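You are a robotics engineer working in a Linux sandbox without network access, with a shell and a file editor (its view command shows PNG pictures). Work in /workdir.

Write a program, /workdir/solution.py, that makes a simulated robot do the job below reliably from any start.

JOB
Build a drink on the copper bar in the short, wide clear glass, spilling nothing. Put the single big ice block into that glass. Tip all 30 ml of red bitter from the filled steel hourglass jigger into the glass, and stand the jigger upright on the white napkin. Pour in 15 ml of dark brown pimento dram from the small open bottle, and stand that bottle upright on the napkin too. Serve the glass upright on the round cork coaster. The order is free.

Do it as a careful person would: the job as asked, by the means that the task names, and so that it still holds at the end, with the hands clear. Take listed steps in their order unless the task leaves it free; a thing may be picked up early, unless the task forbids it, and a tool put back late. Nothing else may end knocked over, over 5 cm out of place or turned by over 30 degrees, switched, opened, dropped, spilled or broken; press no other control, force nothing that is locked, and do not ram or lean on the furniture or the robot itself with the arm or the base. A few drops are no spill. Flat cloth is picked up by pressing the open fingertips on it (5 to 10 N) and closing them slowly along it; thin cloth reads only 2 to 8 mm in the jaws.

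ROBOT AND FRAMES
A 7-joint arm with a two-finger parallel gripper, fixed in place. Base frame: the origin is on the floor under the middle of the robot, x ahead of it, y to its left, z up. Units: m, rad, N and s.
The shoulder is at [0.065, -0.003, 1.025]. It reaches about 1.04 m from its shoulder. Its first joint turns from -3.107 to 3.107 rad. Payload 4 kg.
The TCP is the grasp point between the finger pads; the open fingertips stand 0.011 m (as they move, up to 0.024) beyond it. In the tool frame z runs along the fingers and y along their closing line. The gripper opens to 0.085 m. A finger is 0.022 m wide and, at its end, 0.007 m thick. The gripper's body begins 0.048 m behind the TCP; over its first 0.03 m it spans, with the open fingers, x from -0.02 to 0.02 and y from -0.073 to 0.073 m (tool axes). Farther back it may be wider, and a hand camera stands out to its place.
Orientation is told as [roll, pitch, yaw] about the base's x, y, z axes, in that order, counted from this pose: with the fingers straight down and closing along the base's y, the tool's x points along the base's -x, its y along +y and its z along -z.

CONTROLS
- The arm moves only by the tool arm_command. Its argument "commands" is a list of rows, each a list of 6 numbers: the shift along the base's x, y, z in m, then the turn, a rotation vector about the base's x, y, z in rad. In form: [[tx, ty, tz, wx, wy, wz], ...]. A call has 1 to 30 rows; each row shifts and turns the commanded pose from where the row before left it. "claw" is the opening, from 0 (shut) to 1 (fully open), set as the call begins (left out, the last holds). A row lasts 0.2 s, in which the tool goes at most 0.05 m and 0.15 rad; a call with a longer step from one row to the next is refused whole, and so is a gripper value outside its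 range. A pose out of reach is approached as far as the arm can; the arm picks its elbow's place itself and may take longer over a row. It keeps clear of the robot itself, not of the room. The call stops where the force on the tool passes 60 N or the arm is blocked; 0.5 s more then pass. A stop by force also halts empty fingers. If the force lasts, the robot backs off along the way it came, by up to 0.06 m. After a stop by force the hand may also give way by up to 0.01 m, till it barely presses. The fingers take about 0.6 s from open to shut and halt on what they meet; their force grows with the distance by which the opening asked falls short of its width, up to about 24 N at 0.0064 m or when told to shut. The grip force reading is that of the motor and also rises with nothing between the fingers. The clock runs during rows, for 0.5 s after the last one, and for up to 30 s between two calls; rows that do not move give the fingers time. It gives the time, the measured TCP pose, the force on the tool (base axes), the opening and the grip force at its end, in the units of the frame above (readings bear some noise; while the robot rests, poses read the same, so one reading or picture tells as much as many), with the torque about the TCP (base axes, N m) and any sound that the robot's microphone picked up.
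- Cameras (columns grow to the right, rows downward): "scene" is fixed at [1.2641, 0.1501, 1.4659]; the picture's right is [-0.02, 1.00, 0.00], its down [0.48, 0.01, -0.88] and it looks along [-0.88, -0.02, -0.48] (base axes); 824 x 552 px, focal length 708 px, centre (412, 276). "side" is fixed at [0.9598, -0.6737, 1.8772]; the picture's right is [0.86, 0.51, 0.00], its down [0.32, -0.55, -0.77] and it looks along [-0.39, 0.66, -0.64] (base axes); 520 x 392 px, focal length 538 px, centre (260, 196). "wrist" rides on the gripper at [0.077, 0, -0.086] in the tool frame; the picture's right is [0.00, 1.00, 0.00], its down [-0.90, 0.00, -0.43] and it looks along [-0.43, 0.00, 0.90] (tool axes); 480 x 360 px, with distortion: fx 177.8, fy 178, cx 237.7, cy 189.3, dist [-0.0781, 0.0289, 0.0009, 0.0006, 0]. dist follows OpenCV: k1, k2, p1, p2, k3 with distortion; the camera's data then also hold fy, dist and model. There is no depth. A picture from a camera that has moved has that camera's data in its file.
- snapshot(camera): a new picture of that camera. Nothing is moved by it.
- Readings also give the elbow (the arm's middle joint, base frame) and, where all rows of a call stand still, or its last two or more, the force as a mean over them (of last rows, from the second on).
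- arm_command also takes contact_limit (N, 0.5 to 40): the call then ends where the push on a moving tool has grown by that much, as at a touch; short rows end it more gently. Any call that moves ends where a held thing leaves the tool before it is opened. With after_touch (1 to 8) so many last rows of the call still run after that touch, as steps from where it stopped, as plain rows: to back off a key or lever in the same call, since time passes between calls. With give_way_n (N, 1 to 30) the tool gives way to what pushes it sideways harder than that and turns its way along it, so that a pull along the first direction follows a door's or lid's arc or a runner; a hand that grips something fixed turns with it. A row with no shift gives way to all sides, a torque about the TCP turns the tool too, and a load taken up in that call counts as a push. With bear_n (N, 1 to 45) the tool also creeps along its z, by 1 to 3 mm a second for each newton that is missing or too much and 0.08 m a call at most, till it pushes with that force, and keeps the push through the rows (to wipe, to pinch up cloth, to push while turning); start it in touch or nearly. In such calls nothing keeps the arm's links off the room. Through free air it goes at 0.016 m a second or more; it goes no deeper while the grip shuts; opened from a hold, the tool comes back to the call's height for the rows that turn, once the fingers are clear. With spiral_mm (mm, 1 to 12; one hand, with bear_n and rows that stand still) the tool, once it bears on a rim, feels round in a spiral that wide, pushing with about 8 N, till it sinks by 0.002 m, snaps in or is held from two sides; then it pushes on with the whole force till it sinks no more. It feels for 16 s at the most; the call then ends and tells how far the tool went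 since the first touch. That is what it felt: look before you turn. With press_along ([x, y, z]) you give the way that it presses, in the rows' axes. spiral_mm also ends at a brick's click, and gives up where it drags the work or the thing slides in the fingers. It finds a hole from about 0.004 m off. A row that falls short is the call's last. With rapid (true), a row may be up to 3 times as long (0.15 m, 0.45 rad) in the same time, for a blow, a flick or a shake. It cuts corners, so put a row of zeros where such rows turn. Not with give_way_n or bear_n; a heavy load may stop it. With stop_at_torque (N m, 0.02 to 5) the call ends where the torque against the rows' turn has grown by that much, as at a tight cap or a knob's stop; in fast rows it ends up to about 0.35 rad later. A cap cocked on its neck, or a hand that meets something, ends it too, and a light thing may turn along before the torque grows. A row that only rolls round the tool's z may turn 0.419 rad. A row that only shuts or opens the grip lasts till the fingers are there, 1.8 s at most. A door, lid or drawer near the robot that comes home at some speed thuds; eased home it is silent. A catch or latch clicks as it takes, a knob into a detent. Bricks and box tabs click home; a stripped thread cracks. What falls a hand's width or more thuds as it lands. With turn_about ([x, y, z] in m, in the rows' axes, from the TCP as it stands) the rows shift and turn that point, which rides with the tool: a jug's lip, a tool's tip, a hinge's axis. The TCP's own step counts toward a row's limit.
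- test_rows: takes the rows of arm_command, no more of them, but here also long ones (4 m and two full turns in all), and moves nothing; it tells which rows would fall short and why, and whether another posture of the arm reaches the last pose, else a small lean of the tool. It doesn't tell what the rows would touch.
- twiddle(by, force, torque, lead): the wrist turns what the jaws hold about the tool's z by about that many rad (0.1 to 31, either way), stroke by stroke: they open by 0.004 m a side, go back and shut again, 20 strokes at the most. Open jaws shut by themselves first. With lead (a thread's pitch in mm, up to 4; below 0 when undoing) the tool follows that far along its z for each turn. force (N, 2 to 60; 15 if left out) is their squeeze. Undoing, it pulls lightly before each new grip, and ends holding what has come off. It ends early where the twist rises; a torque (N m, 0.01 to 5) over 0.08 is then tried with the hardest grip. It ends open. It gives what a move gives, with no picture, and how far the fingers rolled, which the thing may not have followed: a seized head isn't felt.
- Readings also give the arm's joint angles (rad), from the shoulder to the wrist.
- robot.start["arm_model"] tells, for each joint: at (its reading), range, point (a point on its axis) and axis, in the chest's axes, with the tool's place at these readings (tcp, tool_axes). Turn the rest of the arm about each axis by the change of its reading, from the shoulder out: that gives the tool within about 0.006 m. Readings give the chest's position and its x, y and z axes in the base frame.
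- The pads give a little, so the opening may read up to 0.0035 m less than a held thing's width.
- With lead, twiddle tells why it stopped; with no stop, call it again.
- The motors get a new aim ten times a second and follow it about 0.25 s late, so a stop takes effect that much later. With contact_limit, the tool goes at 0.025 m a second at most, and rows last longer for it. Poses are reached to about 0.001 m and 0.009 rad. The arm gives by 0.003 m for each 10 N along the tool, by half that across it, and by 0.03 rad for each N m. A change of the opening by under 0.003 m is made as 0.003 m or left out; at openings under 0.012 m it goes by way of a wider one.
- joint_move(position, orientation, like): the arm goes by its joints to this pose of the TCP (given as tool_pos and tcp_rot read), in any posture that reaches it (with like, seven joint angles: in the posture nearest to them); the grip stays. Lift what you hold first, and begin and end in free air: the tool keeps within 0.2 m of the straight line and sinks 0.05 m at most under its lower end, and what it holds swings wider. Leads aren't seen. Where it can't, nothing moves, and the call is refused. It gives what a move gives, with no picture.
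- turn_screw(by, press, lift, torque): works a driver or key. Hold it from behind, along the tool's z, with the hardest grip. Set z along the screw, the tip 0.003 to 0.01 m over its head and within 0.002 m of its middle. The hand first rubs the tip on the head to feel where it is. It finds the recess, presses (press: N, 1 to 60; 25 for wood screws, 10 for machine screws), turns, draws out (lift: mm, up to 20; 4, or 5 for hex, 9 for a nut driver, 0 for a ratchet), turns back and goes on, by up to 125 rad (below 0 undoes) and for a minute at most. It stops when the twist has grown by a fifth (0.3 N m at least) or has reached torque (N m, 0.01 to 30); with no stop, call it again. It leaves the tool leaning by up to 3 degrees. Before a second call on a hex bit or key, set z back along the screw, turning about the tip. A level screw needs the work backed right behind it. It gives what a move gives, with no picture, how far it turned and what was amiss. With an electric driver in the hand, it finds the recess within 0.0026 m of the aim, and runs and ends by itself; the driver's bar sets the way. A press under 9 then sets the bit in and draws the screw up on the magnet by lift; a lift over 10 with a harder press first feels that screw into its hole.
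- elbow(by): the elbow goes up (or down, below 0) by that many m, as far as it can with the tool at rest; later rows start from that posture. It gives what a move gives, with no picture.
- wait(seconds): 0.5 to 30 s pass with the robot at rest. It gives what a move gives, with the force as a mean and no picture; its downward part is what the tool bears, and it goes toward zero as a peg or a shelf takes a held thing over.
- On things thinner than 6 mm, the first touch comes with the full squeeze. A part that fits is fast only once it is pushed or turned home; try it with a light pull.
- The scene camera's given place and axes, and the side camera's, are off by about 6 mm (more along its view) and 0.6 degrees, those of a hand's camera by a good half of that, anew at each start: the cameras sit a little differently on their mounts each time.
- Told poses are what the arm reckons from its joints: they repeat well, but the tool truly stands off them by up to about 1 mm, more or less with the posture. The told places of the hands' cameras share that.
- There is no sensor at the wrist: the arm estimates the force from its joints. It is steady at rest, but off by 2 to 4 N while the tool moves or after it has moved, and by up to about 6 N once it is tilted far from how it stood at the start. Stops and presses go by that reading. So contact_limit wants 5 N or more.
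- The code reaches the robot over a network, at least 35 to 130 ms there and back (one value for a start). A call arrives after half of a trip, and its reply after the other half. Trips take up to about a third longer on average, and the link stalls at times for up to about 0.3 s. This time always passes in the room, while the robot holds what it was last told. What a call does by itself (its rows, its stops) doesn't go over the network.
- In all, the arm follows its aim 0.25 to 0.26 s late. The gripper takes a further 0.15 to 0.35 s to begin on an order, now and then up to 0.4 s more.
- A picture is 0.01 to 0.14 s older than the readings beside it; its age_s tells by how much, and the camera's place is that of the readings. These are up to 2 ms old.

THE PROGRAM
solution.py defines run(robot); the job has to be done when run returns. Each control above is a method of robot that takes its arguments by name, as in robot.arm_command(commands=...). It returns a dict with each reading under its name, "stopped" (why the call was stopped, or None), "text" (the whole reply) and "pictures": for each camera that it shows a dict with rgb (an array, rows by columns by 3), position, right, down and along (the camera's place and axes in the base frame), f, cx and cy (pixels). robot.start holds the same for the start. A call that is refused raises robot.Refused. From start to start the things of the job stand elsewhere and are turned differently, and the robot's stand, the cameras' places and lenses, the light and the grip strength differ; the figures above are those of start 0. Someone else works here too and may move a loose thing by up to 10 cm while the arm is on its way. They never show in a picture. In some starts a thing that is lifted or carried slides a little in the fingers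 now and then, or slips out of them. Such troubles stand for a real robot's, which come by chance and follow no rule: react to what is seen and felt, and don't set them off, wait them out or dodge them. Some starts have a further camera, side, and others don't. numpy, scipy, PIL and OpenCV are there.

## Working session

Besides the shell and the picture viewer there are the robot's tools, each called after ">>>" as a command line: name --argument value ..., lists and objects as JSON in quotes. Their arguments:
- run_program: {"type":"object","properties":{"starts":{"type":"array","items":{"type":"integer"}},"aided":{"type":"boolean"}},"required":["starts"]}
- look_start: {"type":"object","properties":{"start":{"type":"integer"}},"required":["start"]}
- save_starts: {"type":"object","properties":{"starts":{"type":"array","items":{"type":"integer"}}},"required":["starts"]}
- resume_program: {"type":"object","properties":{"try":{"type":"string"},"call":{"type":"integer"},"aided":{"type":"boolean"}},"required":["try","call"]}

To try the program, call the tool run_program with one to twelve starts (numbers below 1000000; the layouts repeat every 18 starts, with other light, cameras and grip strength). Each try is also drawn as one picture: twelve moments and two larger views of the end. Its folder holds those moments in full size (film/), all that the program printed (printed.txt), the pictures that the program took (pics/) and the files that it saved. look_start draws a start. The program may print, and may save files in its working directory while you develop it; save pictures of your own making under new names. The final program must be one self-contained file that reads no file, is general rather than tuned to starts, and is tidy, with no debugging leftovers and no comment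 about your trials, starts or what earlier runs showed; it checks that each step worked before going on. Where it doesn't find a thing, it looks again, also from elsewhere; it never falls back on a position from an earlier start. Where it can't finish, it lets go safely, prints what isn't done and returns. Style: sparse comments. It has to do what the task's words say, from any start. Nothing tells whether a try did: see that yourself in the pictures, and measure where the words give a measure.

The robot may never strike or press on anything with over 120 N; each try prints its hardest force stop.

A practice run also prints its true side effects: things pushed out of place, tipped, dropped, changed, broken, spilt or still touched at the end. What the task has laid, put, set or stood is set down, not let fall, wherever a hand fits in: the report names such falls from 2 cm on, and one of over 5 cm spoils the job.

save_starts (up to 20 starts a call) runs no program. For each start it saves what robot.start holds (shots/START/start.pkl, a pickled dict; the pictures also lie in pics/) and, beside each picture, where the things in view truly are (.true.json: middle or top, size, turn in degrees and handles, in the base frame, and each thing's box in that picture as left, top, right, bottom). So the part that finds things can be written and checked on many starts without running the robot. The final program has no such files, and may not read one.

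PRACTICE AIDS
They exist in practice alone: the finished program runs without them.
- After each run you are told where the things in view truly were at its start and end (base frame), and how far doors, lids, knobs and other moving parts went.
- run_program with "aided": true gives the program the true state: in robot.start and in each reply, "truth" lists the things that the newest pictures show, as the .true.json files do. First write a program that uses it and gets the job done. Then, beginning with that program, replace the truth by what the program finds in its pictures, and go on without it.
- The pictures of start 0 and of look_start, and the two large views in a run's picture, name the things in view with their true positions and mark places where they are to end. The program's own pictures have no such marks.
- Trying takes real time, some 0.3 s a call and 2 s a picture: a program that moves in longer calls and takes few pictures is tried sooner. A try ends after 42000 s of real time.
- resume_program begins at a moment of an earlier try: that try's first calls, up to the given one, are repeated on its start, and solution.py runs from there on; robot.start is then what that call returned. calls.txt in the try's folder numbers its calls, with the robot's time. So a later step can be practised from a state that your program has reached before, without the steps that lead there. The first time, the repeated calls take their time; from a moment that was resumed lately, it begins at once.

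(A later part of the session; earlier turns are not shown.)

```bash
cd /workdir && cat src/d_plan.py lib.py
```

```text
# ---------------------------------------------------------------- planning

OPEN = 0.085
CARRY = 0.045
CLEAR = 0.225
COLUMN = [0.06, 0.0, 0.06, 1.1]

# keys: tool poses. load: spheres of a held thing. spare, spare_load: what hand and load may come near.
Leg = namedtuple("Leg", "keys opening load spare spare_load", defaults=(None, (), ()))
Route = namedtuple("Route", "cost hold legs first last")


@functools.lru_cache(None)
def hand_spheres(opening):
    """The gripper, its cameras and the wrist in the tool frame, as rows of x, y, z and radius."""
    y, ahead = opening / 2, 0.013 * (1 - (opening / OPEN) ** 2)
    side = np.array([(x, y + 0.004, z + ahead, 0.007) for x in (-0.005, 0.005) for z in (0.005, -0.008, -0.021)] + [
        (0, y + 0.008, ahead - 0.04, 0.016), (0, 0.035 + 0.48 * y, -0.065, 0.018), (0, 0.033 + 0.45 * y, -0.09, 0.018),
        (0, 0.014, -0.07, 0.022), (-0.043, 0.008, -0.095, 0.018), (-0.043, 0.008, -0.112, 0.018),
        (0.065, 0.028, -0.155, 0.02)])
    middle = [(0.082, 0, -0.097, 0.019), (0.06, 0, -0.11, 0.018), (0.065, 0, -0.155, 0.02), (0, 0, -0.11, 0.038)]
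    wrist = [(0, 0, z, 0.046) for z in (-0.16, -0.2, -0.24, -0.28, -0.32)]
    return np.concatenate([side, side * [1, -1, 1, 1], middle, wrist])


def girth(thing):
    return thing.profile * [1, 1.35 if thing.square else 1]


def load_spheres(thing, hold, sag=0.025):
    """A held thing in the tool frame, with room below it in case it slides."""
    profile, around = girth(thing), np.exp(2j * np.pi * np.arange(8) / 8)
    rows = [(c.real, c.imag, z, 0.007) for z in (0.007 - sag, 0.007, thing.height - 0.007)
            for c in around * (np.interp(z, *profile.T) - 0.006)]
    rows += [(0, 0, z, np.interp(z, *profile.T)) for z in np.arange(profile[0, 1], thing.height - profile[-1, 1], 0.025)]
    rows = np.array(rows)
    return np.c_[place(np.linalg.inv(hold), rows[:, :3]), rows[:, 3]]


def gap(centres, radii, posts):
    """Least distance from spheres to upright cylinders, given as rows of x, y, radius and top."""
    centres, posts = centres.astype(np.float32)[..., None], posts.astype(np.float32)
    side = np.sqrt((centres[..., 0, :] - posts[:, 0]) ** 2 + (centres[..., 1, :] - posts[:, 1]) ** 2) - posts[:, 2]
    over = centres[..., 2, :] - posts[:, 3]
    apart = np.sqrt(np.maximum(side, 0) ** 2 + np.maximum(over, 0) ** 2) + np.minimum(np.maximum(side, over), 0)
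    return (apart.min(-1) - radii).min(-1)


def risk(clearance):
    return np.where(clearance > 0.001, np.exp(-np.maximum(clearance, 0) / 0.01), np.inf)


def clutter_posts(rims):
    """Cylinders round what the rims belong to; a small rim high over a wide one is a bottle's cap."""
    posts = []
    for score, x, y, radius, height in rims:
        below = (np.hypot(*(rims[:, 1:3] - [x, y]).T) < 0.012) & (rims[:, 0] > 0.16) & (rims[:, 4] < 0.2) & (rims[:, 3] > 0.025)
        if score > 0.2 or height > 0.22 and radius < 0.025 and below.any():
            posts.append([x, y, max(radius + 0.002, 0.044 * (height > 0.15)), BAR + height + (0.05 if height > 0.22 else 0.005)])
    return np.array(posts).reshape(-1, 4)


def pouring(thing, hold, glass, az, roll, tilt, back, stay, floor):
    """Tool pose with the thing tilted towards az and its lip just over the glass; roll turns it about its axis."""
    height, lip = thing.profile[-1]
    back += max(0, stay - height * np.sin(min(tilt, np.pi / 2)) - lip * np.cos(min(tilt, np.pi / 2)))
    z = np.linspace(0, height, 60)
    r = np.interp(z, *thing.profile.T) - lip
    ahead = (z - height) * np.sin(tilt) + r * np.cos(tilt) - back
    above = (z - height) * np.cos(tilt) - r * np.sin(tilt)
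    over_rim = glass.at[2, 3] + glass.height + 0.007 - above - 3 * np.maximum(0, -glass.radius - 0.007 - ahead)
    level = max(over_rim.max(), BAR + floor - above.min())
    axes = turn(az * UP) @ turn([0, tilt, 0])
    return pose(np.r_[glass.xy, level] - heading(az) * back - axes @ [lip, 0, height], axes @ turn(roll * UP)) @ hold


class Planner:
    """Chooses among ways of moving by their clearance and by the arm's freedom along them."""

    def __init__(self, chain, things):
        self.chain, self.things = chain, things
        self.clutter = np.zeros((0, 4))

    def posts(self, spare=()):
        rows = [self.clutter, [COLUMN]]
        for thing in self.things:
            if thing not in spare and thing.at is not None and thing.height > 0.02:
                z, r = girth(thing).T
                rows.append(np.c_[np.tile(thing.xy, (len(z) - 1, 1)), np.maximum(r[1:], r[:-1]), z[1:] + thing.at[2, 3]])
        return np.concatenate(rows)

    def hand_gap(self, path, opening, spare=()):
        hand = hand_spheres(round(opening, 3))
        centres = place(path, hand[:, :3])
        return min(gap(centres, hand[:, 3], self.posts(spare)).min(), 2 * ((centres[..., 2] - hand[:, 3]).min() - BAR))

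    def forearm_gap(self, Q):
        points = self.chain.forward(Q.reshape(-1, 7))[1]
        centres = np.stack([points[:, 5] + part * (points[:, 3] - points[:, 5]) for part in (0.17, 0.34)], 1)
        return gap(centres, 0.05, self.posts()).reshape(Q.shape[:-1]).min(-1)

    def risk(self, legs):
        total = 0
        for leg in legs:
            path = np.concatenate([leg.keys[:1], resample(leg.keys, 0.015, 0.1)])
            clearance = self.hand_gap(path, leg.opening, leg.spare)
            if leg.load is not None and clearance > 0:
                posts = self.posts(leg.spare + leg.spare_load)
                clearance = min(clearance, gap(place(path, leg.load[:, :3]), leg.load[:, 3], posts).min())
            total += risk(clearance)
            if np.isinf(total):
                break
        return float(total)

    def safest(self, options, count):
        """The best few of (cost, legs), with their risk added to the cost."""
        best = []
        for cost, legs in sorted(options, key=lambda option: option[0]):
            if len(best) == count and cost >= best[-1][0]:
                break
            best = sorted(best + [(cost + self.risk(legs), legs)], key=lambda option: option[0])[:count]
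        return [option for option in best if np.isfinite(option[0])]

    def ways_up(self, T, opening):
        """Key poses that lift the empty hand clear of everything on the bar, with their costs."""
        hand, ways = hand_spheres(round(opening, 3)), []
        outward = np.arctan2(T[1, 3], T[0, 3] - COLUMN[0])
        for cost, lean, pull in ((0, 0, 0), (0.03, 22, 0.0), (0.05, 0, 0.08), (0.06, 22, 0.08)):
            top = pose(T[:3, 3] - pull * heading(outward), turn(rad(lean) * heading(outward - np.pi / 2)) @ T[:3, :3])
            rise = max(0.02, BAR + CLEAR - (place(top, hand[:, :3])[:, 2] - hand[:, 3]).min())
            ways.append((cost, [T, shifted(T, 0.02 * UP), shifted(top, rise * UP)]))
        return ways

    def carries(self, thing, hold, opening, start, goal):
        """The best ways to take an upright thing from one tool pose to another, low and round things if it can."""
        def raised(T, height):
            return shifted(T, max(0, BAR + height - (T @ np.linalg.inv(hold))[2, 3]) * UP)

        load, options = load_spheres(thing, hold), []
        aside = np.cross(UP, goal[:3, 3] - start[:3, 3])
        halfway = resample([start, goal], 9, 9, parts=2)[0]
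        for first, then in ((CARRY, CARRY), (CARRY, 0.125), (0.125, 0.125), (CARRY, 0.185), (0.185, 0.185), (0.24, 0.24)):
            for bulge in span(0.15, 0.05):
                middle = raised(shifted(halfway, bulge * aside / (norm(aside) + 1e-6)), then)
                keys = [start, raised(start, first), middle, raised(goal, then), goal]
                options.append((0.3 * first + 0.6 * then + 0.3 * abs(bulge), [Leg(keys, opening, load, (thing,))]))
        swing = 0.03 * norm(difference(start, goal)[3:])
        return [(cost + swing, legs) for cost, legs in self.safest(options, 2)]

    def followed(self, trials, keep):
        """Of routes with further legs, those that the arm can follow, the best first."""
        if not trials:
            return []
        paths = [resample([key for leg in legs for key in leg.keys], 0.04, 0.15) for _, legs in trials]
        Q, freedom = self.chain.follow(np.array([route.last for route, _ in trials]), paths)
        extra = np.where(freedom > 0.03, 0.6 * np.exp(-np.abs(freedom) / 0.07), np.inf) + risk(self.forearm_gap(Q))
        routes = [route._replace(cost=route.cost + more, legs=route.legs + legs, last=q[-1])
                  for (route, legs), more, q in zip(trials, extra, Q) if np.isfinite(more)]
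        return sorted(routes, key=lambda route: route.cost)[:keep]

    def onward(self, routes, stages, keep):
        """The best route after all stages; a stage gives (cost, legs) for a hold and the pose reached."""
        for stage in stages:
            options, trials = {}, []
            for route in routes:
                tool = route.legs[-1].keys[-1]
                key = tool.tobytes() + route.hold.tobytes()
                if key not in options:
                    options[key] = stage(route.hold, tool, keep)
                trials += [(route._replace(cost=route.cost + cost), legs) for cost, legs in options[key]]
            routes = self.followed(trials, keep)
        return routes[0] if routes else None

    def pick_up(self, thing, grips, opening, stages, q):
        """A route that starts high up, with a leg down to the thing and one that puts the fingers round it."""
        options = []
        for cost, hold, yaw, reach in grips:
            grasp = nudged(thing.at, [0, 0, yaw])[0] @ hold
            before = shifted(grasp, -reach * grasp[:3, 2])
            options += [(cost + more, [Leg(keys[::-1], opening), Leg([before, grasp], opening, None, (thing,))], hold)
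                        for more, keys in self.ways_up(before, opening)]
        options = [(cost + self.risk(legs), legs, hold) for cost, legs, hold in options]
        options = [option for option in options if np.isfinite(option[0])]
        if not options:
            return None
        trials = []
        for i, first in zip(*self.chain.postures([legs[0].keys[0] for _, legs, _ in options])):
            cost, legs, hold = options[i]
            trials.append((Route(cost + 0.01 * np.abs(first - q).max() + 0.3 * (first[5] < 0), hold, [], first, first), legs))
        routes = self.followed(trials, len(trials))
        for keep in (10, 40):
            varied, counts = [], Counter()
            for route in routes:
                grasp = route.legs[-1].keys[-1].tobytes()
                counts[grasp] += 1
                varied += [route] * (counts[grasp] <= 2)
            best = self.onward(varied[:keep], stages, keep)
            if best:
                return best
        return None

    def joint_gap(self, a, b, opening):
        Q = np.linspace(a, b, 25)
        return min(self.hand_gap(self.chain.forward(Q)[0], opening), self.forearm_gap(Q))


from dev import *
for f in ('a_head','b_kin','c_see'): exec(compile(open(f'/workdir/src/{f}.py').read(),f,'exec'))
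def things():
    return dict(zip(['rocks glass','jigger','pimento dram bottle','ice block','coaster','folded napkin'],[
     Thing('glass',[(0,37),(83,38.5)],rim=37.2,lines=True),Thing('jigger',[(0,19),(48,10.5),(123,20.5)],sides=True),
     Thing('bottle',[(0,41),(97,41),(110,38),(120,33),(130,26),(140,19),(150,14),(156,13),(190,13)],rim=12,sides=True),
     Thing('ice',[(0,23),(62,23)],square=True),Thing('coaster',[(0,50),(6,50)]),Thing('napkin',[(0,100),(6,100)],square=True)]))
def load_views(s,run='018'):
    W=[p for p in data(s,run) if p['cam']=='wrist' and p['read']]; lens=Lens(W[0],toolpose(W[0]['read']))
    V=[View(lens,p['rgb'],toolpose(p['read']),p['read']['width']) for p in W]
    for v,p in zip(V,W): v.tag=p['tag']; v.truth=p['truth']
    return lens,V,W[-1]['truth']
def disc(at,r,z):
    g=lattice(span(r,r/3),span(r,r/3),[z]); return place(at,g[norm(g[:,:2],axis=1)<=r])
```

```bash
cd /workdir && cat exp/base2.py exp/e13.py; cat dev.py tools.py
```

```text
import pickle, builtins
np.set_printoptions(precision=4,suppress=True,linewidth=200)
_log=open('log.txt','w')
def print(*a): builtins.print(*a,file=_log,flush=True)
Z=0.945
JIG=np.array([[0,.019],[.048,.0105],[.123,.0205]]); BOT=np.array([[0,.041],[.097,.041],[.11,.038],[.12,.033],[.13,.026],[.14,.019],[.15,.014],[.156,.013],[.19,.013]])
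def pour_pose(prof,zg,al,az,t,g,back,rim,gap=0.008,floor=0.03):
    u=heading(az); H,rl=prof[-1]
    z=np.linspace(0,H,60); r=np.interp(z,*prof.T)
    x=(z-H)*np.sin(t)+(r-rl)*np.cos(t)-back; h=(z-H)*np.cos(t)-(r-rl)*np.sin(t)
    lift=max(rim+gap-h[x>-0.038-gap].min(),Z+floor-h.min())
    lip=np.r_[g[:2],lift]-u*back
    ax=u*np.sin(t)+UP*np.cos(t); l=u*np.cos(t)-UP*np.sin(t)
    return pose(lip-ax*(H-zg)-l*rl,aim(az,al-t))
class Arm:
    def __init__(s,robot):
        s.robot=robot; s.r=robot.start; s.out=[]; s.truth={}
        s.kin=Chain(s.r if 'arm_model' in s.r else START)
        s.note(s.r); s.cmd=s.pose(); s.verbose=True
    def note(s,r):
        for t in r.get('truth') or []:
            if 'centre' in t: s.truth[t['name']]=t
    def T(s,n): return np.array(s.truth[n]['centre'])
    def pose(s): return pose(s.r['tool_pos'],Rotation.from_euler('xyz',s.r['tcp_rot']).as_matrix()@np.diag([-1.,1,-1]))
    def q(s): return np.array(s.r['joint angles'])
    def show(s,tag=''):
        r=s.r
        print(tag,'t',r['t'],np.round(s.pose()[:3,3],3),'err',np.round(difference(s.cmd,s.pose())*1e3,1),'F',r.get('mean force',r['force']),'w',r['width'],r['gripper_force'],'q',np.round(r['joint angles'],2),[l for l in r['text'].split('\n') if not l.startswith(('t:','tool_pos','tcp_rot','force','mean force','wrist_t','width','gripper_f','joint','elbow','chest'))])
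    def rows(s,poses,still=0,**k):
        P=np.array([s.cmd]+list(poses)); rows=(difference(P[:-1],P[1:]).tolist() if len(P)>1 else [])+[[0.]*6]*still
        for i in range(0,len(rows),30):
            s.r=s.robot.arm_command(commands=rows[i:i+30],**k); s.note(s.r)
            if s.r['stopped']: break
        s.cmd=P[-1]
        if s.verbose: s.show()
        if s.r['stopped'] or np.abs(difference(s.cmd,s.pose())).max()>0.02: s.cmd=s.pose()
    def go(s,*keys,v=0.03,w=0.1,still=0,**k): s.rows(resample([s.cmd,*keys],v,w,2),still,**k)
    def by(s,d,**k): s.go(shifted(s.cmd,np.array(d)),**k)
    def jm(s,T,like=None):
        if like is None:
            i,q=s.kin.postures([T]); like=q[np.argmin(np.abs(q-s.q()).max(1)-np.minimum(s.kin.slack(q),0.3)*3)]
        print('like',np.round(like,2))
        s.r=s.robot.joint_move(position=T[:3,3].tolist(),orientation=Rotation.from_matrix(T[:3,:3]@np.diag([-1.,1,-1])).as_euler('xyz').tolist(),like=like.tolist()); s.note(s.r); s.cmd=T; s.show('jm')
    def plan(s,keys):
        i,q=s.kin.postures([keys[0]]); p=resample(keys,0.03,0.12); Q,good=s.kin.follow(q,[p]*len(q)); print('good',np.round(good,2)); return q[np.argmax(np.minimum(good,0.2)-0.02*np.abs(q-s.q()).max(1))]
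    def grip(s,c,n=5): s.rows([],n,claw=c)
    def snap(s,cam='wrist',tag=''):
        r=s.robot.snapshot(camera=cam); s.note(r); p=dict(r['pictures'][cam]); p.update(tag=tag,cam=cam,read={k:v for k,v in s.r.items() if k not in('pictures','truth','text')},truth=dict(s.truth)); s.out.append(p); return p
    def save(s): pickle.dump(s.out,open('out.pkl','wb'))
START= {'arm_model': {'at': [1.00636, 0.32952, -0.00087, 0.83444, -0.00122, 1.97711, 2.1314], 'range': [[-3.05433, 3.05433], [-2.19911, 2.19911], [-3.05433, 3.05433], [0.03491, 2.53073], [-3.05433, 3.05433], [-2.04204, 2.04204], [-3.05433, 3.05433]], 'point': [[0.06, 0.0, -0.1284], [0.0645, -0.0029, 0.0], [0.1063, 0.0512, 0.1991], [0.1374, 0.1121, 0.3981], [0.2343, 0.2773, 0.4806], [0.2861, 0.3597, 0.5225], [0.2858, 0.3599, 0.3551]], 'axis': [[0.0, 0.0, 1.0], [-0.8449, 0.535, 0.0], [-0.1731, -0.2733, -0.9462], [-0.8453, 0.5343, 0.0003], [-0.4908, -0.7763, -0.3957], [-0.8456, 0.5338, 0.0015], [0.001, -0.0012, 1.0]], 'slides': [False, False, False, False, False, False, False], 'tcp': [0.2856, 0.3601, 0.213], 'tool_axes': [[-1.0, 0.0026, 0.001], [0.0026, 1.0, 0.0012], [-0.001, 0.0012, -1.0]]}, 'chest position': [-0.0001, 0.0001, 1.0249]}
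import time, os
def start_no(): return int(os.getcwd().split('start')[-1].split('/')[0])
def project(c,P):
    P=np.asarray(P,float)-c['position']; z=P@c['along']; x=P@c['right']/z; y=P@c['down']/z
    if 'dist' in c:
        k1,k2,p1,p2,k3=c['dist']; r=x*x+y*y; g=1+r*(k1+r*(k2+r*k3))
        x,y=x*g+2*p1*x*y+p2*(r+2*x*x),y*g+p1*(r+2*y*y)+2*p2*x*y
    return np.stack([c['cx']+c['f']*x,c['cy']+c.get('fy',c['f'])*y],-1)
def tilted(prof,hold,az,beta,t,g,back,rim,gap=0.006,floor=0.015):
    """hold: tool pose in the thing's frame (hand azimuth 0)"""
    u=heading(az); H,rl=prof[-1]
    back=max(back,(H+0.01)*0.93+back-H*np.sin(min(t,np.pi/2))-rl*np.cos(min(t,np.pi/2)))
    z=np.linspace(0,H,60); r=np.interp(z,*prof.T)
    x=(z-H)*np.sin(t)+(r-rl)*np.cos(t)-back; h=(z-H)*np.cos(t)-(r-rl)*np.sin(t)
    lift=max((rim+gap-h-3*np.maximum(0,-0.038-gap-x)).max(),Z+floor-h.min())
    R=turn(az*UP)@turn([0,t,0])
    return pose(np.r_[g[:2],lift]-u*back-R@[rl,0,H],R@turn(beta*UP))@hold
def jm(s,T,like=None):
    i,q=s.kin.postures([T]); q=q[np.argsort(np.abs(q-s.q()).sum(1)*0.2-np.minimum(s.kin.slack(q),0.3)*3+(q[:,5]<0)*3)]
    for l in ([] if like is None else [like])+list(q):
        try: s.r=s.robot.joint_move(position=T[:3,3].tolist(),orientation=Rotation.from_matrix(T[:3,:3]@np.diag([-1.,1,-1])).as_euler('xyz').tolist(),like=l.tolist())
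        except s.robot.Refused as e: print('refused',np.round(l,2),e); continue
        s.note(s.r); s.cmd=T; s.show('jm'); return
    raise SystemExit
Arm.jm=jm
def views():
    V=[]
    def polar(r,a,z,p,da=0): V.append(pose([0.065+r*np.cos(rad(a)),r*np.sin(rad(a)),z],aim(rad(a+da),rad(p))))
    for a in (-45,-22,0,22,45,65): polar(0.33,a,1.34,28)
    for a in (52,35,17,0,-17,-35): polar(0.50,a,1.33,24)
    for a in (-30,-10,10,28,42): polar(0.68,a,1.34,42)
    for a in (45,20,-5): polar(0.42,a,1.33,50,70)
    for a in (-30,-5,20): polar(0.42,a,1.33,50,-70)
    for a in (45,22,0,-22): polar(0.36,a,1.21,25)
    for a in (-15,5,25): polar(0.56,a,1.2,14)
    for a in (30,10,-10): polar(0.48,a,1.2,0,120)
    for a in (-10,10,30): polar(0.48,a,1.2,0,-120)
    return V
def run(robot):
    a=Arm(robot); a.verbose=False; t0=time.time()
    for c,p in robot.start['pictures'].items(): a.out.append(dict(p,tag='start',cam=c,read={},truth=dict(a.truth)))
    for k,T in enumerate(views()):
        a.jm(T); a.rows([],1); a.snap('wrist',k)
    a.save()
    for n,z,p in (('pimento dram bottle',1.2,12),('coaster',1.12,0),('ice block',1.12,0),('rocks glass',1.13,0),('jigger',1.16,0)):
        c=a.T(n); az=np.arctan2(c[1],c[0]); R=aim(az,rad(p))
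        top=pose([c[0],c[1],1.24]-heading(az)*0.04,aim(az,rad(22)))
        try: a.jm(top)
        except SystemExit: continue
        a.go(pose([c[0],c[1],z],R),still=1); a.snap('wrist',n); a.go(top); a.save()
    print(time.time()-t0); a.save()
import pickle,numpy as np,cv2,time,sys
from tools import *
np.set_printoptions(precision=4,suppress=True,linewidth=200)
DS=[18,20,22,23,25,27,29,30,31,32,34,35]
def data(s,run='018'): return pickle.load(open(f'runs/{run}_start{s}/out.pkl','rb'))
def wrist(s): return [p for p in data(s) if p['cam']=='wrist']
def handmask(W):
    G=np.array([cv2.cvtColor(p['rgb'],cv2.COLOR_RGB2GRAY) for p in W]).astype(np.float32)
    return G
def warp(p,img,xs,ys,z,interp=cv2.INTER_LINEAR):
    X,Y=np.meshgrid(xs,ys,indexing='ij'); P=np.stack([X,Y,np.full_like(X,z)],-1)
    d=(P-p['position'])@p['along']; uv=proj(p,P).astype(np.float32)
    r2=((P-p['position'])**2).sum(-1)/d**2-1
    uv[(d<0.02)|(r2>4)]=-100
    return cv2.remap(img,uv[...,0],uv[...,1],interp,borderValue=0),uv
from scipy.spatial.transform import Rotation
from scipy import ndimage, optimize
norm=np.linalg.norm; Z=0.945
def toolpose(r):
    T=np.eye(4); T[:3,:3]=Rotation.from_euler('xyz',r['tcp_rot']).as_matrix()@np.diag([-1.,1,-1]); T[:3,3]=r['tool_pos']; return T
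def rays(p):
    h,w=p['rgb'].shape[:2]; uv=np.stack(np.meshgrid(np.arange(w),np.arange(h)),-1).astype(np.float32)
    K=np.array([[p['f'],0,p['cx']],[0,p.get('fy',p['f']),p['cy']],[0,0,1]])
    xy=cv2.undistortPointsIter(uv.reshape(-1,1,2),K,np.array(p.get('dist',[0]*5),float),None,None,(3,30,1e-6)).reshape(h,w,2)
    return np.dstack([xy,np.ones((h,w))])
def hand(p):
    T=toolpose(p['read']); C=np.array([p['right'],p['down'],p['along']]).T
    d=rays(p)@(T[:3,:3].T@C).T; o=T[:3,:3].T@(p['position']-T[:3,3]); m=np.zeros(d.shape[:2],bool); w=p['read']['width']/2
    for x in (0.016,0,-0.014):
        t=(x-o[0])/np.minimum(d[...,0],-1e-6); y=np.abs(o[1]+t*d[...,1]); z=o[2]+t*d[...,2]
        m|=(z<0.016)&(y>w-0.005-np.maximum(0,-0.022-z)*0.8)&(y<w+0.014+np.maximum(0,-0.012-z)*1.0)|(z<-0.045)&(y<0.09)
    m[:3]=1
    return m
import json,pickle,numpy as np,cv2
KEY=['ice block','rocks glass','jigger','folded napkin','pimento dram bottle','coaster']
def load(s): return pickle.load(open(f'shots/{s}/start.pkl','rb'))
def truth(s):
    T={}
    import glob
    for f in sorted(glob.glob(f'shots/{s}/pics/*.true.json')):
        for t in json.load(open(f))['things']:
            if 'centre' in t: T.setdefault(t['name'],t)
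    return T
def sheet(ims,cols,path,scale=1):
    h=max(i.shape[0] for i in ims); w=max(i.shape[1] for i in ims)
    rows=(len(ims)+cols-1)//cols
    S=np.zeros((rows*h,cols*w,3),np.uint8)
    for k,i in enumerate(ims):
        if i.ndim==2: i=np.dstack([i]*3)
        S[k//cols*h:k//cols*h+i.shape[0],k%cols*w:k%cols*w+i.shape[1]]=i
    if scale!=1: S=cv2.resize(S,None,fx=scale,fy=scale,interpolation=cv2.INTER_AREA if scale<1 else cv2.INTER_CUBIC)
    cv2.imwrite(path,S[:,:,::-1])
def proj(c,P):
    P=np.asarray(P,float)-c['position']; z=P@c['along']; x=P@c['right']/z; y=P@c['down']/z
    if 'dist' in c:
        k1,k2,p1,p2,k3=c['dist']; r=x*x+y*y; g=1+r*(k1+r*(k2+r*k3))
        x,y=x*g+2*p1*x*y+p2*(r+2*x*x),y*g+p1*(r+2*y*y)+2*p2*x*y
    return np.stack([c['cx']+c['f']*x,c['cy']+c.get('fy',c['f'])*y],-1)
def billboard(c,xy,z0,z1,hw,res=0.00033,grid=True,gam=0.7):
    d=np.r_[xy,0]-c['position']; d[2]=0; d/=np.linalg.norm(d); r=np.array([d[1],-d[0],0])
    u=np.arange(-hw,hw,res); z=np.arange(z1,z0,-res)
    P=np.r_[xy,0.945]+u[None,:,None]*r+z[:,None,None]*np.array([0,0,1.])
    uv=proj(c,P).astype(np.float32)
    im=cv2.remap(c['rgb'],uv[...,0],uv[...,1],cv2.INTER_CUBIC)
    im=(255*(im/255.)**gam).astype(np.uint8)
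    if grid:
        for k in np.arange(np.ceil(z0*100),z1*100):
            y=int((z1-k/100)/res); cv2.line(im,(0,y),(12,y),(0,255,0),1); cv2.putText(im,str(int(k*10)),(14,y+4),0,0.35,(0,255,0))
            for j in np.arange(np.ceil(-hw*100),hw*100): im[min(y,len(im)-1),min(int((j/100+hw)/res),im.shape[1]-1)]=(0,255,0) if j else (255,255,0)
    return im
```

```bash
cd /workdir && cat exp/e11.py; echo ------; cat exp/e12.py; echo ------; cat t2.py; echo -----; cat t3.py; echo -----; cat t4.py; echo ----; cat p6.py
```

```text
import time, os
def pool(p,c):
    xx,yy=np.mgrid[-.028:.028:.001,-.028:.028:.001]; m=xx**2+yy**2<.028**2
    P=c+np.stack([xx[m],yy[m],0*xx[m]],1)-p['position']; z=P@p['along']
    u=(p['cx']+p['f']*(P@p['right'])/z).round().astype(int); v=(p['cy']+p['f']*(P@p['down'])/z).round().astype(int)
    return p['rgb'][v,u].mean(0)
def run(robot):
    t0=time.time(); a=Arm(robot); a.verbose=False
    n0=int(os.getcwd().split('start')[-1].split('/')[0]) if 'start' in os.getcwd() else 0
    red=n0//18%2==1; print(os.getcwd(),red,time.ctime())
    a.snap('scene','start')
    g=a.T('rocks glass'); c=a.T('coaster'); j=np.array([.375,.298,1.006]); n=np.array([.627,.427,.948]); b=np.array([.489,-.184,1.04])
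    R=aim(rad(135),0)
    a.jm(pose([g[0],g[1],1.16],R)); a.snap(); g=a.T('rocks glass'); a.go(pose([g[0],g[1],1.005],R),still=2); a.grip(0); print('grip',a.r['width'],a.r['gripper_force'])
    a.by([0,0,0.02]); a.go(pose([c[0],c[1]+0.05,1.025],R),pose([c[0],c[1],1.025],R),v=0.02)
    a.by([0,0,-0.03],v=0.004,contact_limit=6); a.grip(1); a.by([0,0,0.18]); a.snap('wrist','empty'); a.snap('scene','empty')
    g=a.T('rocks glass'); print(a.truth['rocks glass'],time.time()-t0)
    if red:
        R=aim(rad(-15),rad(55)); zg=0.05; G=pose(np.r_[j[:2],Z+zg],R); pre=shifted(G,-R[:,2]*0.05+[0,0,0.04]); top=shifted(G,[0,0,0.17])
        az=rad(-60)
        P=lambda t:pour_pose(JIG,zg,rad(55),az,rad(t),g,0.014,Z+0.089,gap=0.005)
        over=pose(np.r_[P(20)[:2,3],Z+0.16],aim(az,rad(55)))
        N=pose(np.r_[n[:2]+[0.02,-0.05],Z+0.006+zg],aim(rad(30),rad(55)))
        q=a.plan([top,pre,G,top,over]+[P(t) for t in (20,40,60,80,98,80,60,40,20)]+[over,shifted(N,[0,0,.12]),N])
        a.jm(top,q); a.go(pre); a.go(G,v=0.015,still=2); a.grip(0)
        a.go(shifted(G,[0,0,0.12]),over,P(20),v=0.03,w=0.08); print('jig',a.r['t'],time.time()-t0)
        a.rows([P(t) for t in np.r_[23,27,31,35:101:4.5]],5); a.snap('scene','red');a.snap('wrist','red'); print('poured',a.r['t'],time.time()-t0)
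        a.go(*[P(t) for t in np.arange(96,19,-4)],over,shifted(N,[0,0,.12]),shifted(N,[0,0,.012]),v=0.045,w=0.14)
        a.by([0,0,-0.02],v=0.004,contact_limit=5); a.grip(1)
        a.by(-a.cmd[:3,2]*0.06+[0,0,0.03]); a.by([0,0,0.15]); print('placed',a.r['t'],time.time()-t0)
    al=rad(70); ga=rad(12); R=aim(ga,al); zg=0.068; G=pose(np.r_[b[:2],Z+zg]-heading(ga)*0.004,R); pre=shifted(G,-R[:,2]*0.056); top=shifted(pre,[0,0,0.15])
    az=rad(75)
    def rep(tag,w=True):
        p=a.snap('scene',tag)
        if w: a.snap('wrist',tag)
        col=pool(p,np.r_[g[:2],Z+0.022])
        t=a.truth['pimento dram bottle']; T=a.pose(); print(tag,a.r['t'],round(time.time()-t0),np.round(T[:3,:3].T@(a.T('pimento dram bottle')-T[:3,3])*1e3,1),t['tilt'],np.round(np.degrees(al-np.arctan2(T[:3,2]@heading(az),-T[2,2])),2),a.r['width'],np.round(col,1),a.r['stopped']); a.save()
        if a.r['stopped']: raise SystemExit
        return col[0]
    P=lambda t:pour_pose(BOT,zg,al,az,rad(t),g,0.004,Z+0.089,gap=0.006,floor=0.015)
    up=shifted(G,[0,0,0.06])
    over=pose(np.r_[P(20)[:2,3],Z+zg+0.06],aim(az,al))
    q=a.plan([top,pre,G,up,over]+[P(t) for t in (20,40,60,80,90)])
    a.jm(top,q); a.go(pre,still=1); a.go(G,v=0.008,still=2); a.grip(0); rep('grip')
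    a.go(up,over,P(20),v=0.02,w=0.07); rep(20)
    a.go(*[P(t) for t in np.arange(22,67,2)],w=0.06); rep(66)
    a.go(*[P(t) for t in np.arange(67,83,1)],w=0.05); c0=rep(82); t=82
    while t<96:
        t+=1; a.rows([P(t)])
        if rep(t)<0.94*c0: break
    for k in range(10):
        if k in (4,7): t+=0.6; a.rows([P(t)])
        else: a.rows([],1)
        rep(t)
    a.rows([P(t-2),P(t-6),P(t-11),P(t-17),P(t-23)]); rep('back')
    a.go(*[P(t) for t in np.arange(62,19,-4)],over,up,shifted(G,[0,0,0.012]),w=0.1); rep('end')
    a.by([0,0,-0.02],v=0.004,contact_limit=8); a.grip(1); a.go(pre,v=0.01); a.go(shifted(top,[0,0,.05]))
    R=aim(rad(60),0); T=pose([g[0],g[1],1.2],R); e=[.7,.1,1.27]
    keys=[T,pose([g[0],g[1],1.011],R),T,pose(e,aim(rad(60),rad(60))),pose(e,aim(rad(60),rad(112)))]
    a.jm(T,a.plan(keys)); a.snap('wrist','final'); a.snap('scene','final')
    a.go(keys[1],still=2); a.grip(0); a.snap('wrist','held'); a.save()
    a.go(*keys[2:],v=0.04,w=0.14,still=8); a.snap('wrist','dumped'); a.snap('scene','dumped'); print(a.r['t'],time.time()-t0,time.ctime())
    a.save()
------
LIN=(np.arange(256)/255.)**2.2
def gauge(p,g):
    xx,yy=np.mgrid[-.031:.031:.001,-.031:.031:.001]; m=xx**2+yy**2<.031**2
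    P=np.r_[g[:2],Z+0.02]+np.stack([xx[m],yy[m],0*xx[m]],1); uv=project(p,P).round().astype(int)
    ok=(uv[:,1]>4)&(uv[:,1]<355)&(uv[:,0]>=0)&(uv[:,0]<480)&(np.abs(uv[:,0]-238)>48)
    return np.log(LIN[p['rgb'][uv[ok,1],uv[ok,0]]]+1e-3).mean(0),ok.mean()
def run(robot):
    t0=time.time(); a=Arm(robot); a.verbose=False; k=start_no()//18
    stop=[0.25,0.45,0.65,0.85,1.05,1.25][k%6]; print('stop',stop)
    a.snap('scene','start')
    g=a.T('rocks glass'); R=aim(rad(135),0)
    a.jm(pose([g[0],g[1],1.19],R))
    for _ in range(3):
        a.snap(); g=a.T('rocks glass'); T=pose([g[0],g[1],1.07],R)
        if norm(T[:3,3]-a.cmd[:3,3])<0.003: break
        a.go(pose([g[0],g[1],max(1.07,a.cmd[2,3])],R),T)
    a.go(pose([g[0],g[1],1.005],R),still=2); a.grip(0); print('grip',a.r['width'],a.r['gripper_force']); a.snap(); c=a.T('coaster')
    a.by([0,0,0.02]); a.go(pose([c[0],c[1]+0.05,1.025],R),pose([c[0],c[1],1.025],R),v=0.02); a.snap(); c=a.T('coaster'); a.go(pose([c[0],c[1],1.025],R))
    a.by([0,0,-0.03],v=0.004,contact_limit=6); a.grip(1); a.by([0,0,0.2]); a.snap('wrist','empty'); a.snap('scene','empty')
    g=a.T('rocks glass'); print(a.truth['rocks glass'],time.time()-t0)
    al=rad(70 if k%12<6 else 77); ga=rad(14); zg=0.068; hold=pose([-0.004,0,zg],aim(0,al)); az=rad(75); beta=rad(-42)
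    b=np.array([.489,-.184,1.04])
    def keys(b):
        G=pose(np.r_[b[:2],Z],turn(ga*UP))@hold; pre=shifted(G,-G[:3,2]*0.056); return G,pre,shifted(pre,[0,0,0.19])
    G,pre,top=keys(b); up=shifted(G,[0,0,0.03])
    P=lambda t:tilted(BOT,hold,az,beta,rad(t),g,-0.006,Z+0.089)
    q=a.plan([top,pre,G,up]+[P(t) for t in (30,40,60,80,94)])
    a.jm(top,q); a.snap()
    if norm(a.T('pimento dram bottle')-b)>0.003: print('bottle moved',a.T('pimento dram bottle')); return
    a.go(pre,still=1); a.snap('wrist','pre')
    if norm(a.T('pimento dram bottle')-b)>0.003: print('bottle moved',a.T('pimento dram bottle')); return
    a.go(G,v=0.008,still=2); a.grip(0)
    def rep(tag,sc=False):
        if sc: a.snap('scene',tag)
        p=a.snap('wrist',tag); col,part=gauge(p,g)
        t=a.truth['pimento dram bottle']; T=a.pose(); print(tag,a.r['t'],round(time.time()-t0),np.round(T[:3,:3].T@(a.T('pimento dram bottle')-T[:3,3])*1e3,1),t['tilt'],a.r['width'],np.round(col,2),round(part,2),a.r['stopped']); a.save()
        if a.r['stopped']: raise SystemExit
        return col[0]
    rep('grip'); a.go(up,P(30),v=0.02,w=0.08); rep(30); g=a.T('rocks glass')
    a.go(*[P(t) for t in np.arange(32,65,2)],w=0.08); rep(64,True); g=a.T('rocks glass')
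    a.go(*[P(t) for t in np.arange(65,85,1)],w=0.05); c0=rep(84); t=84; last=0
    for n in range(45):
        if last<0.04: t+=1.0 if t<87 else 0.6; a.rows([P(t)])
        elif still>=3: t+=0.6; a.rows([P(t)]); still=0
        else: a.robot.wait(seconds=0.5)
        A=c0-rep(round(t,1))
        if A<0.02: c0-=A*0.7
        still=still+1 if n and A-last<0.06 and last>=0.04 else 0
        last=A
        if A>stop or t>99: break
    a.rows([P(t-3),P(t-8),P(t-14),P(t-20),P(68),P(64)]); rep('back',True); a.rows([],5); rep('settled',True)
    a.go(*[P(t) for t in np.arange(62,29,-2)],up,shifted(G,[0,0,0.01]),w=0.12)
    a.by([0,0,-0.02],v=0.004,contact_limit=8); a.grip(1); a.go(pre,v=0.015); a.go(top)
    R=aim(rad(60),0); T=pose([g[0],g[1],1.2],R); e=[.7,.1,1.3]
    keys=[T,pose([g[0],g[1],1.011],R),T,pose(e,aim(rad(60),rad(60))),pose(e,aim(rad(60),rad(122)))]
    a.jm(T,a.plan(keys)); a.snap('wrist','final'); a.snap('scene','final'); g=a.T('rocks glass')
    a.go(pose([g[0],g[1],1.08],R)); a.snap('wrist','near'); g=a.T('rocks glass')
    a.go(pose([g[0],g[1],1.08],R),pose([g[0],g[1],1.011],R),still=2); a.grip(0); a.snap('wrist','held'); a.save()
    a.go(*keys[2:],v=0.04,w=0.14,still=10); a.show(); a.snap('wrist','dumped'); print(a.r['t'],time.time()-t0,time.ctime())
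    a.save()
------
from lib import *
M={}
for s in DS:
    t0=time.time(); lens,V,tr=load_views(s); TH=things(); H=V[:23]; P=Patch([0.18,-0.72],[1.0,0.72]); line=[]
    for n in ('coaster','folded napkin'):
        C=P.candidates(H,TH[n],BAR); TH[n].at=C[0][1]; line.append('%s %.2f/%.2f %s'%(n[:4],C[0][0],C[1][0],np.round((TH[n].xy-tr[n]['centre'][:2])*1e3)))
    t1=time.time(); calibrate(lens,H,[TH['coaster'],TH['folded napkin']]); M[s]=lens.mount
    print(s,*line,[np.round((TH[n].xy-tr[n]['centre'][:2])*1e3,1) for n in ('coaster','folded napkin')],round(t1-t0,1),round(time.time()-t1,1))
    for n in list(TH)[:4]:
        C=P.candidates(H,TH[n],BAR); print('    ',n[:5],' '.join(('*' if norm(a[:2,3]-tr[n]['centre'][:2])<0.006 else '')+'%.2f'%v for v,a in C[:5]),end='')
    print()
pickle.dump(M,open('mounts.pkl','wb'))
-----
from lib import *
M={}
for s in DS:
    lens,V,tr=load_views(s); TH=things(); H=V[:36]; P=Patch([0.18,-0.72],[1.0,0.72]); line=[]
    for n in ('coaster','folded napkin'): TH[n].at=P.candidates(H,TH[n],BAR)[0][1]
    calibrate(lens,H,[TH['coaster'],TH['folded napkin']]); M[s]=lens.mount
    for v in V: v.fields={}
    print(s,[np.round((TH[n].xy-tr[n]['centre'][:2])*1e3,1) for n in ('coaster','folded napkin')])
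    for n,r,z in (('rocks glass',.025,.03),('jigger',.008,.1),('pimento dram bottle',.025,.045),('ice block',.015,.06),('coaster',.035,.006)):
        C=P.candidates(H,TH[n],BAR); o=[]
        for v,a in C[:3 if n!='coaster' else 2]:
            steep=sorted(V,key=lambda w:norm(w.camera[:2,3]-a[:2,3])/(w.camera[2,3]-BAR-z)); cols=[c for c in (w.colour(disc(a,r,z)) for w in steep[:8]) if c is not None][:4]
            hit=norm(a[:2,3]-tr[n]['centre'][:2])<0.006
            o.append(('*' if hit else '')+'%.2f %s'%(v,np.median(cols,0).astype(int) if cols else None))
        print('  ',n[:5],*o)
pickle.dump(M,open('mounts.pkl','wb'))
-----
from lib import *
B=things()['pimento dram bottle']
def slid(T,at,x):
    """x rows: along the axis, ahead, aside, turn about tool y"""
    y=T[:3,1]; ax=at[:3,2]; R=turn(x[:,3:]*y); out=np.tile(at,(len(x),1,1))
    out[:,:3,:3]=R@at[:3,:3]; out[:,:3,3]=T[:3,3]+(R@(at[:3,3]-T[:3,3]+x[:,:3]@np.array([ax,np.cross(ax,y),y]))[...,None])[...,0]
    return out
X=lattice(np.arange(-0.044,0.011,0.002),span(0.012,0.002),[0],rad(span(24,2)))
for s in range(72,271,18):
    lens,V,tr=load_views(s,'017'); g=[v for v in V if v.tag=='grip']
    if not g: continue
    g=g[0]; at=pose(np.r_[g.truth['pimento dram bottle']['centre'][:2],BAR]); rel=np.linalg.inv(g.tool)@at
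    def draw(x):
        lens.mount=m0@mounted(np.r_[x,0,0,0]); return [drawn(g,B,at[None],True)]
    m0=lens.mount; x=settle([(g,B)],draw,np.array([.003,.003,.004]),(8,4,3)); draw(x)
    o=[]
    for v in V:
        if v.tag in ('grip',30,64,84,'settled'):
            t0=time.time(); P=slid(v.tool,v.tool@rel,X); sc,seen=agreement(v,B,P,True); k=np.argmax(sc-0.001*norm(X/[.002,.002,1,rad(2)],axis=1)); k0=np.argmin(norm(X,axis=1))
            o.append('%s %s %.2f/%.2f'%(v.tag,np.round(X[k][[0,1,3]]*[1e3,1e3,57.3]).astype(int),sc[k],sc[k0]))
    print(s,np.round(x*1e3,1),*o,round(time.time()-t0,2))
----
from p3 import *
from scipy import fft
CL=pickle.load(open('clutter.pkl','rb'))
def ground(p,eps=0.03,lim=1.3):
    c=p['C'][:3,3]; h=c[2]-Z; res=h/220; n=int(2*lim*220); o=c[:2]-lim*h
    mx,my,far=planemap(p,Z,o[0],o[1],n,n,res); w=cv2.remap(p['img'],mx,my,cv2.INTER_LINEAR)
    ok=(cv2.erode(w[...,3],np.ones((5,5)))>0.99)&(far<lim)
    gx=cv2.Sobel(w,cv2.CV_32F,0,1,scale=1/8)[...,:3]; gy=cv2.Sobel(w,cv2.CV_32F,1,0,scale=1/8)[...,:3]
    J=cv2.GaussianBlur(np.dstack([(gx*gx).mean(-1),(gy*gy).mean(-1),(gx*gy).mean(-1)]),(0,0),0.8)
    wt=ok/(1+far**2); d=wt/(J[...,0]+J[...,1]+eps**2)
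    p['F']=np.dstack([(J[...,0]-J[...,1])*d,2*J[...,2]*d,wt]).astype(np.float32); p['lim']=lim
R3=0.0025; AX0,AY0,ANX,ANY=0.2,-0.72,320,576
def plane(W,h):
    S=np.zeros((ANX,ANY,3),np.float32)
    for p in W:
        c=p['C'][:3,3]; d=c[2]-Z-h
        if d<0.07: continue
        f=220/d; A=np.array([[f*R3,0,(AY0-c[1])*f+p['lim']*220],[0,f*R3,(AX0-c[0])*f+p['lim']*220]])
        S+=cv2.warpAffine(p['F'],A,(ANY,ANX),flags=cv2.INTER_LINEAR|cv2.WARP_INVERSE_MAP)
    return (S[...,0]+1j*S[...,1])/(S[...,2]+1.5),S[...,2]
RS=np.r_[0.012:0.052:0.002,0.052:0.096:0.003]
c=(fft.fftfreq(ANX,1/ANX)[:,None]+1j*fft.fftfreq(ANY,1/ANY))*R3
KS=[]
for r in RS:
    k=np.exp(-0.5*((abs(c)-r)/0.0012)**2); KS.append(fft.fft2((k/k.sum()*np.exp(-2j*np.angle(c))).astype(np.complex64)))
KS=np.array(KS)
def sweep(W):
    for p in W: ground(p)
    hs=np.arange(0.03,0.345,0.006); B=[];I=[]
    for h in hs:
        F,N=plane(W,h); n=len(RS) if h<0.11 else 20
        S=fft.ifft2(KS[:n]*fft.fft2(F)).real*np.minimum(1,(RS[:n]/0.03)**0.3).astype(np.float32)[:,None,None]; B.append(S.max(0)); I.append(S.argmax(0))
    B=np.array(B); I=np.array(I); m=(B==ndimage.maximum_filter(B,(9,9,9)))&(B>0.22)
    return sorted([(B[k,i,j],AX0+i*R3,AY0+j*R3,hs[k],RS[I[k,i,j]]) for k,i,j in np.argwhere(m)],reverse=True)
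if __name__=='__main__':
    out={}
    for s in DS:
        W,tr=ready(s); V=[p for p in W if p['tag'] in range(int(sys.argv[1]))]; t0=time.time()
        L=np.array(sweep(V)); off=np.array(tr['mixing tin']['centre'])-[.378,.046,1.009]; L[:,1:3]-=off[:2]; out[s]=L
        print(s,round(time.time()-t0),len(L),(L[:,0]>0.3).sum(),end=' | ')
    pickle.dump(out,open('rings.pkl','wb'))
```

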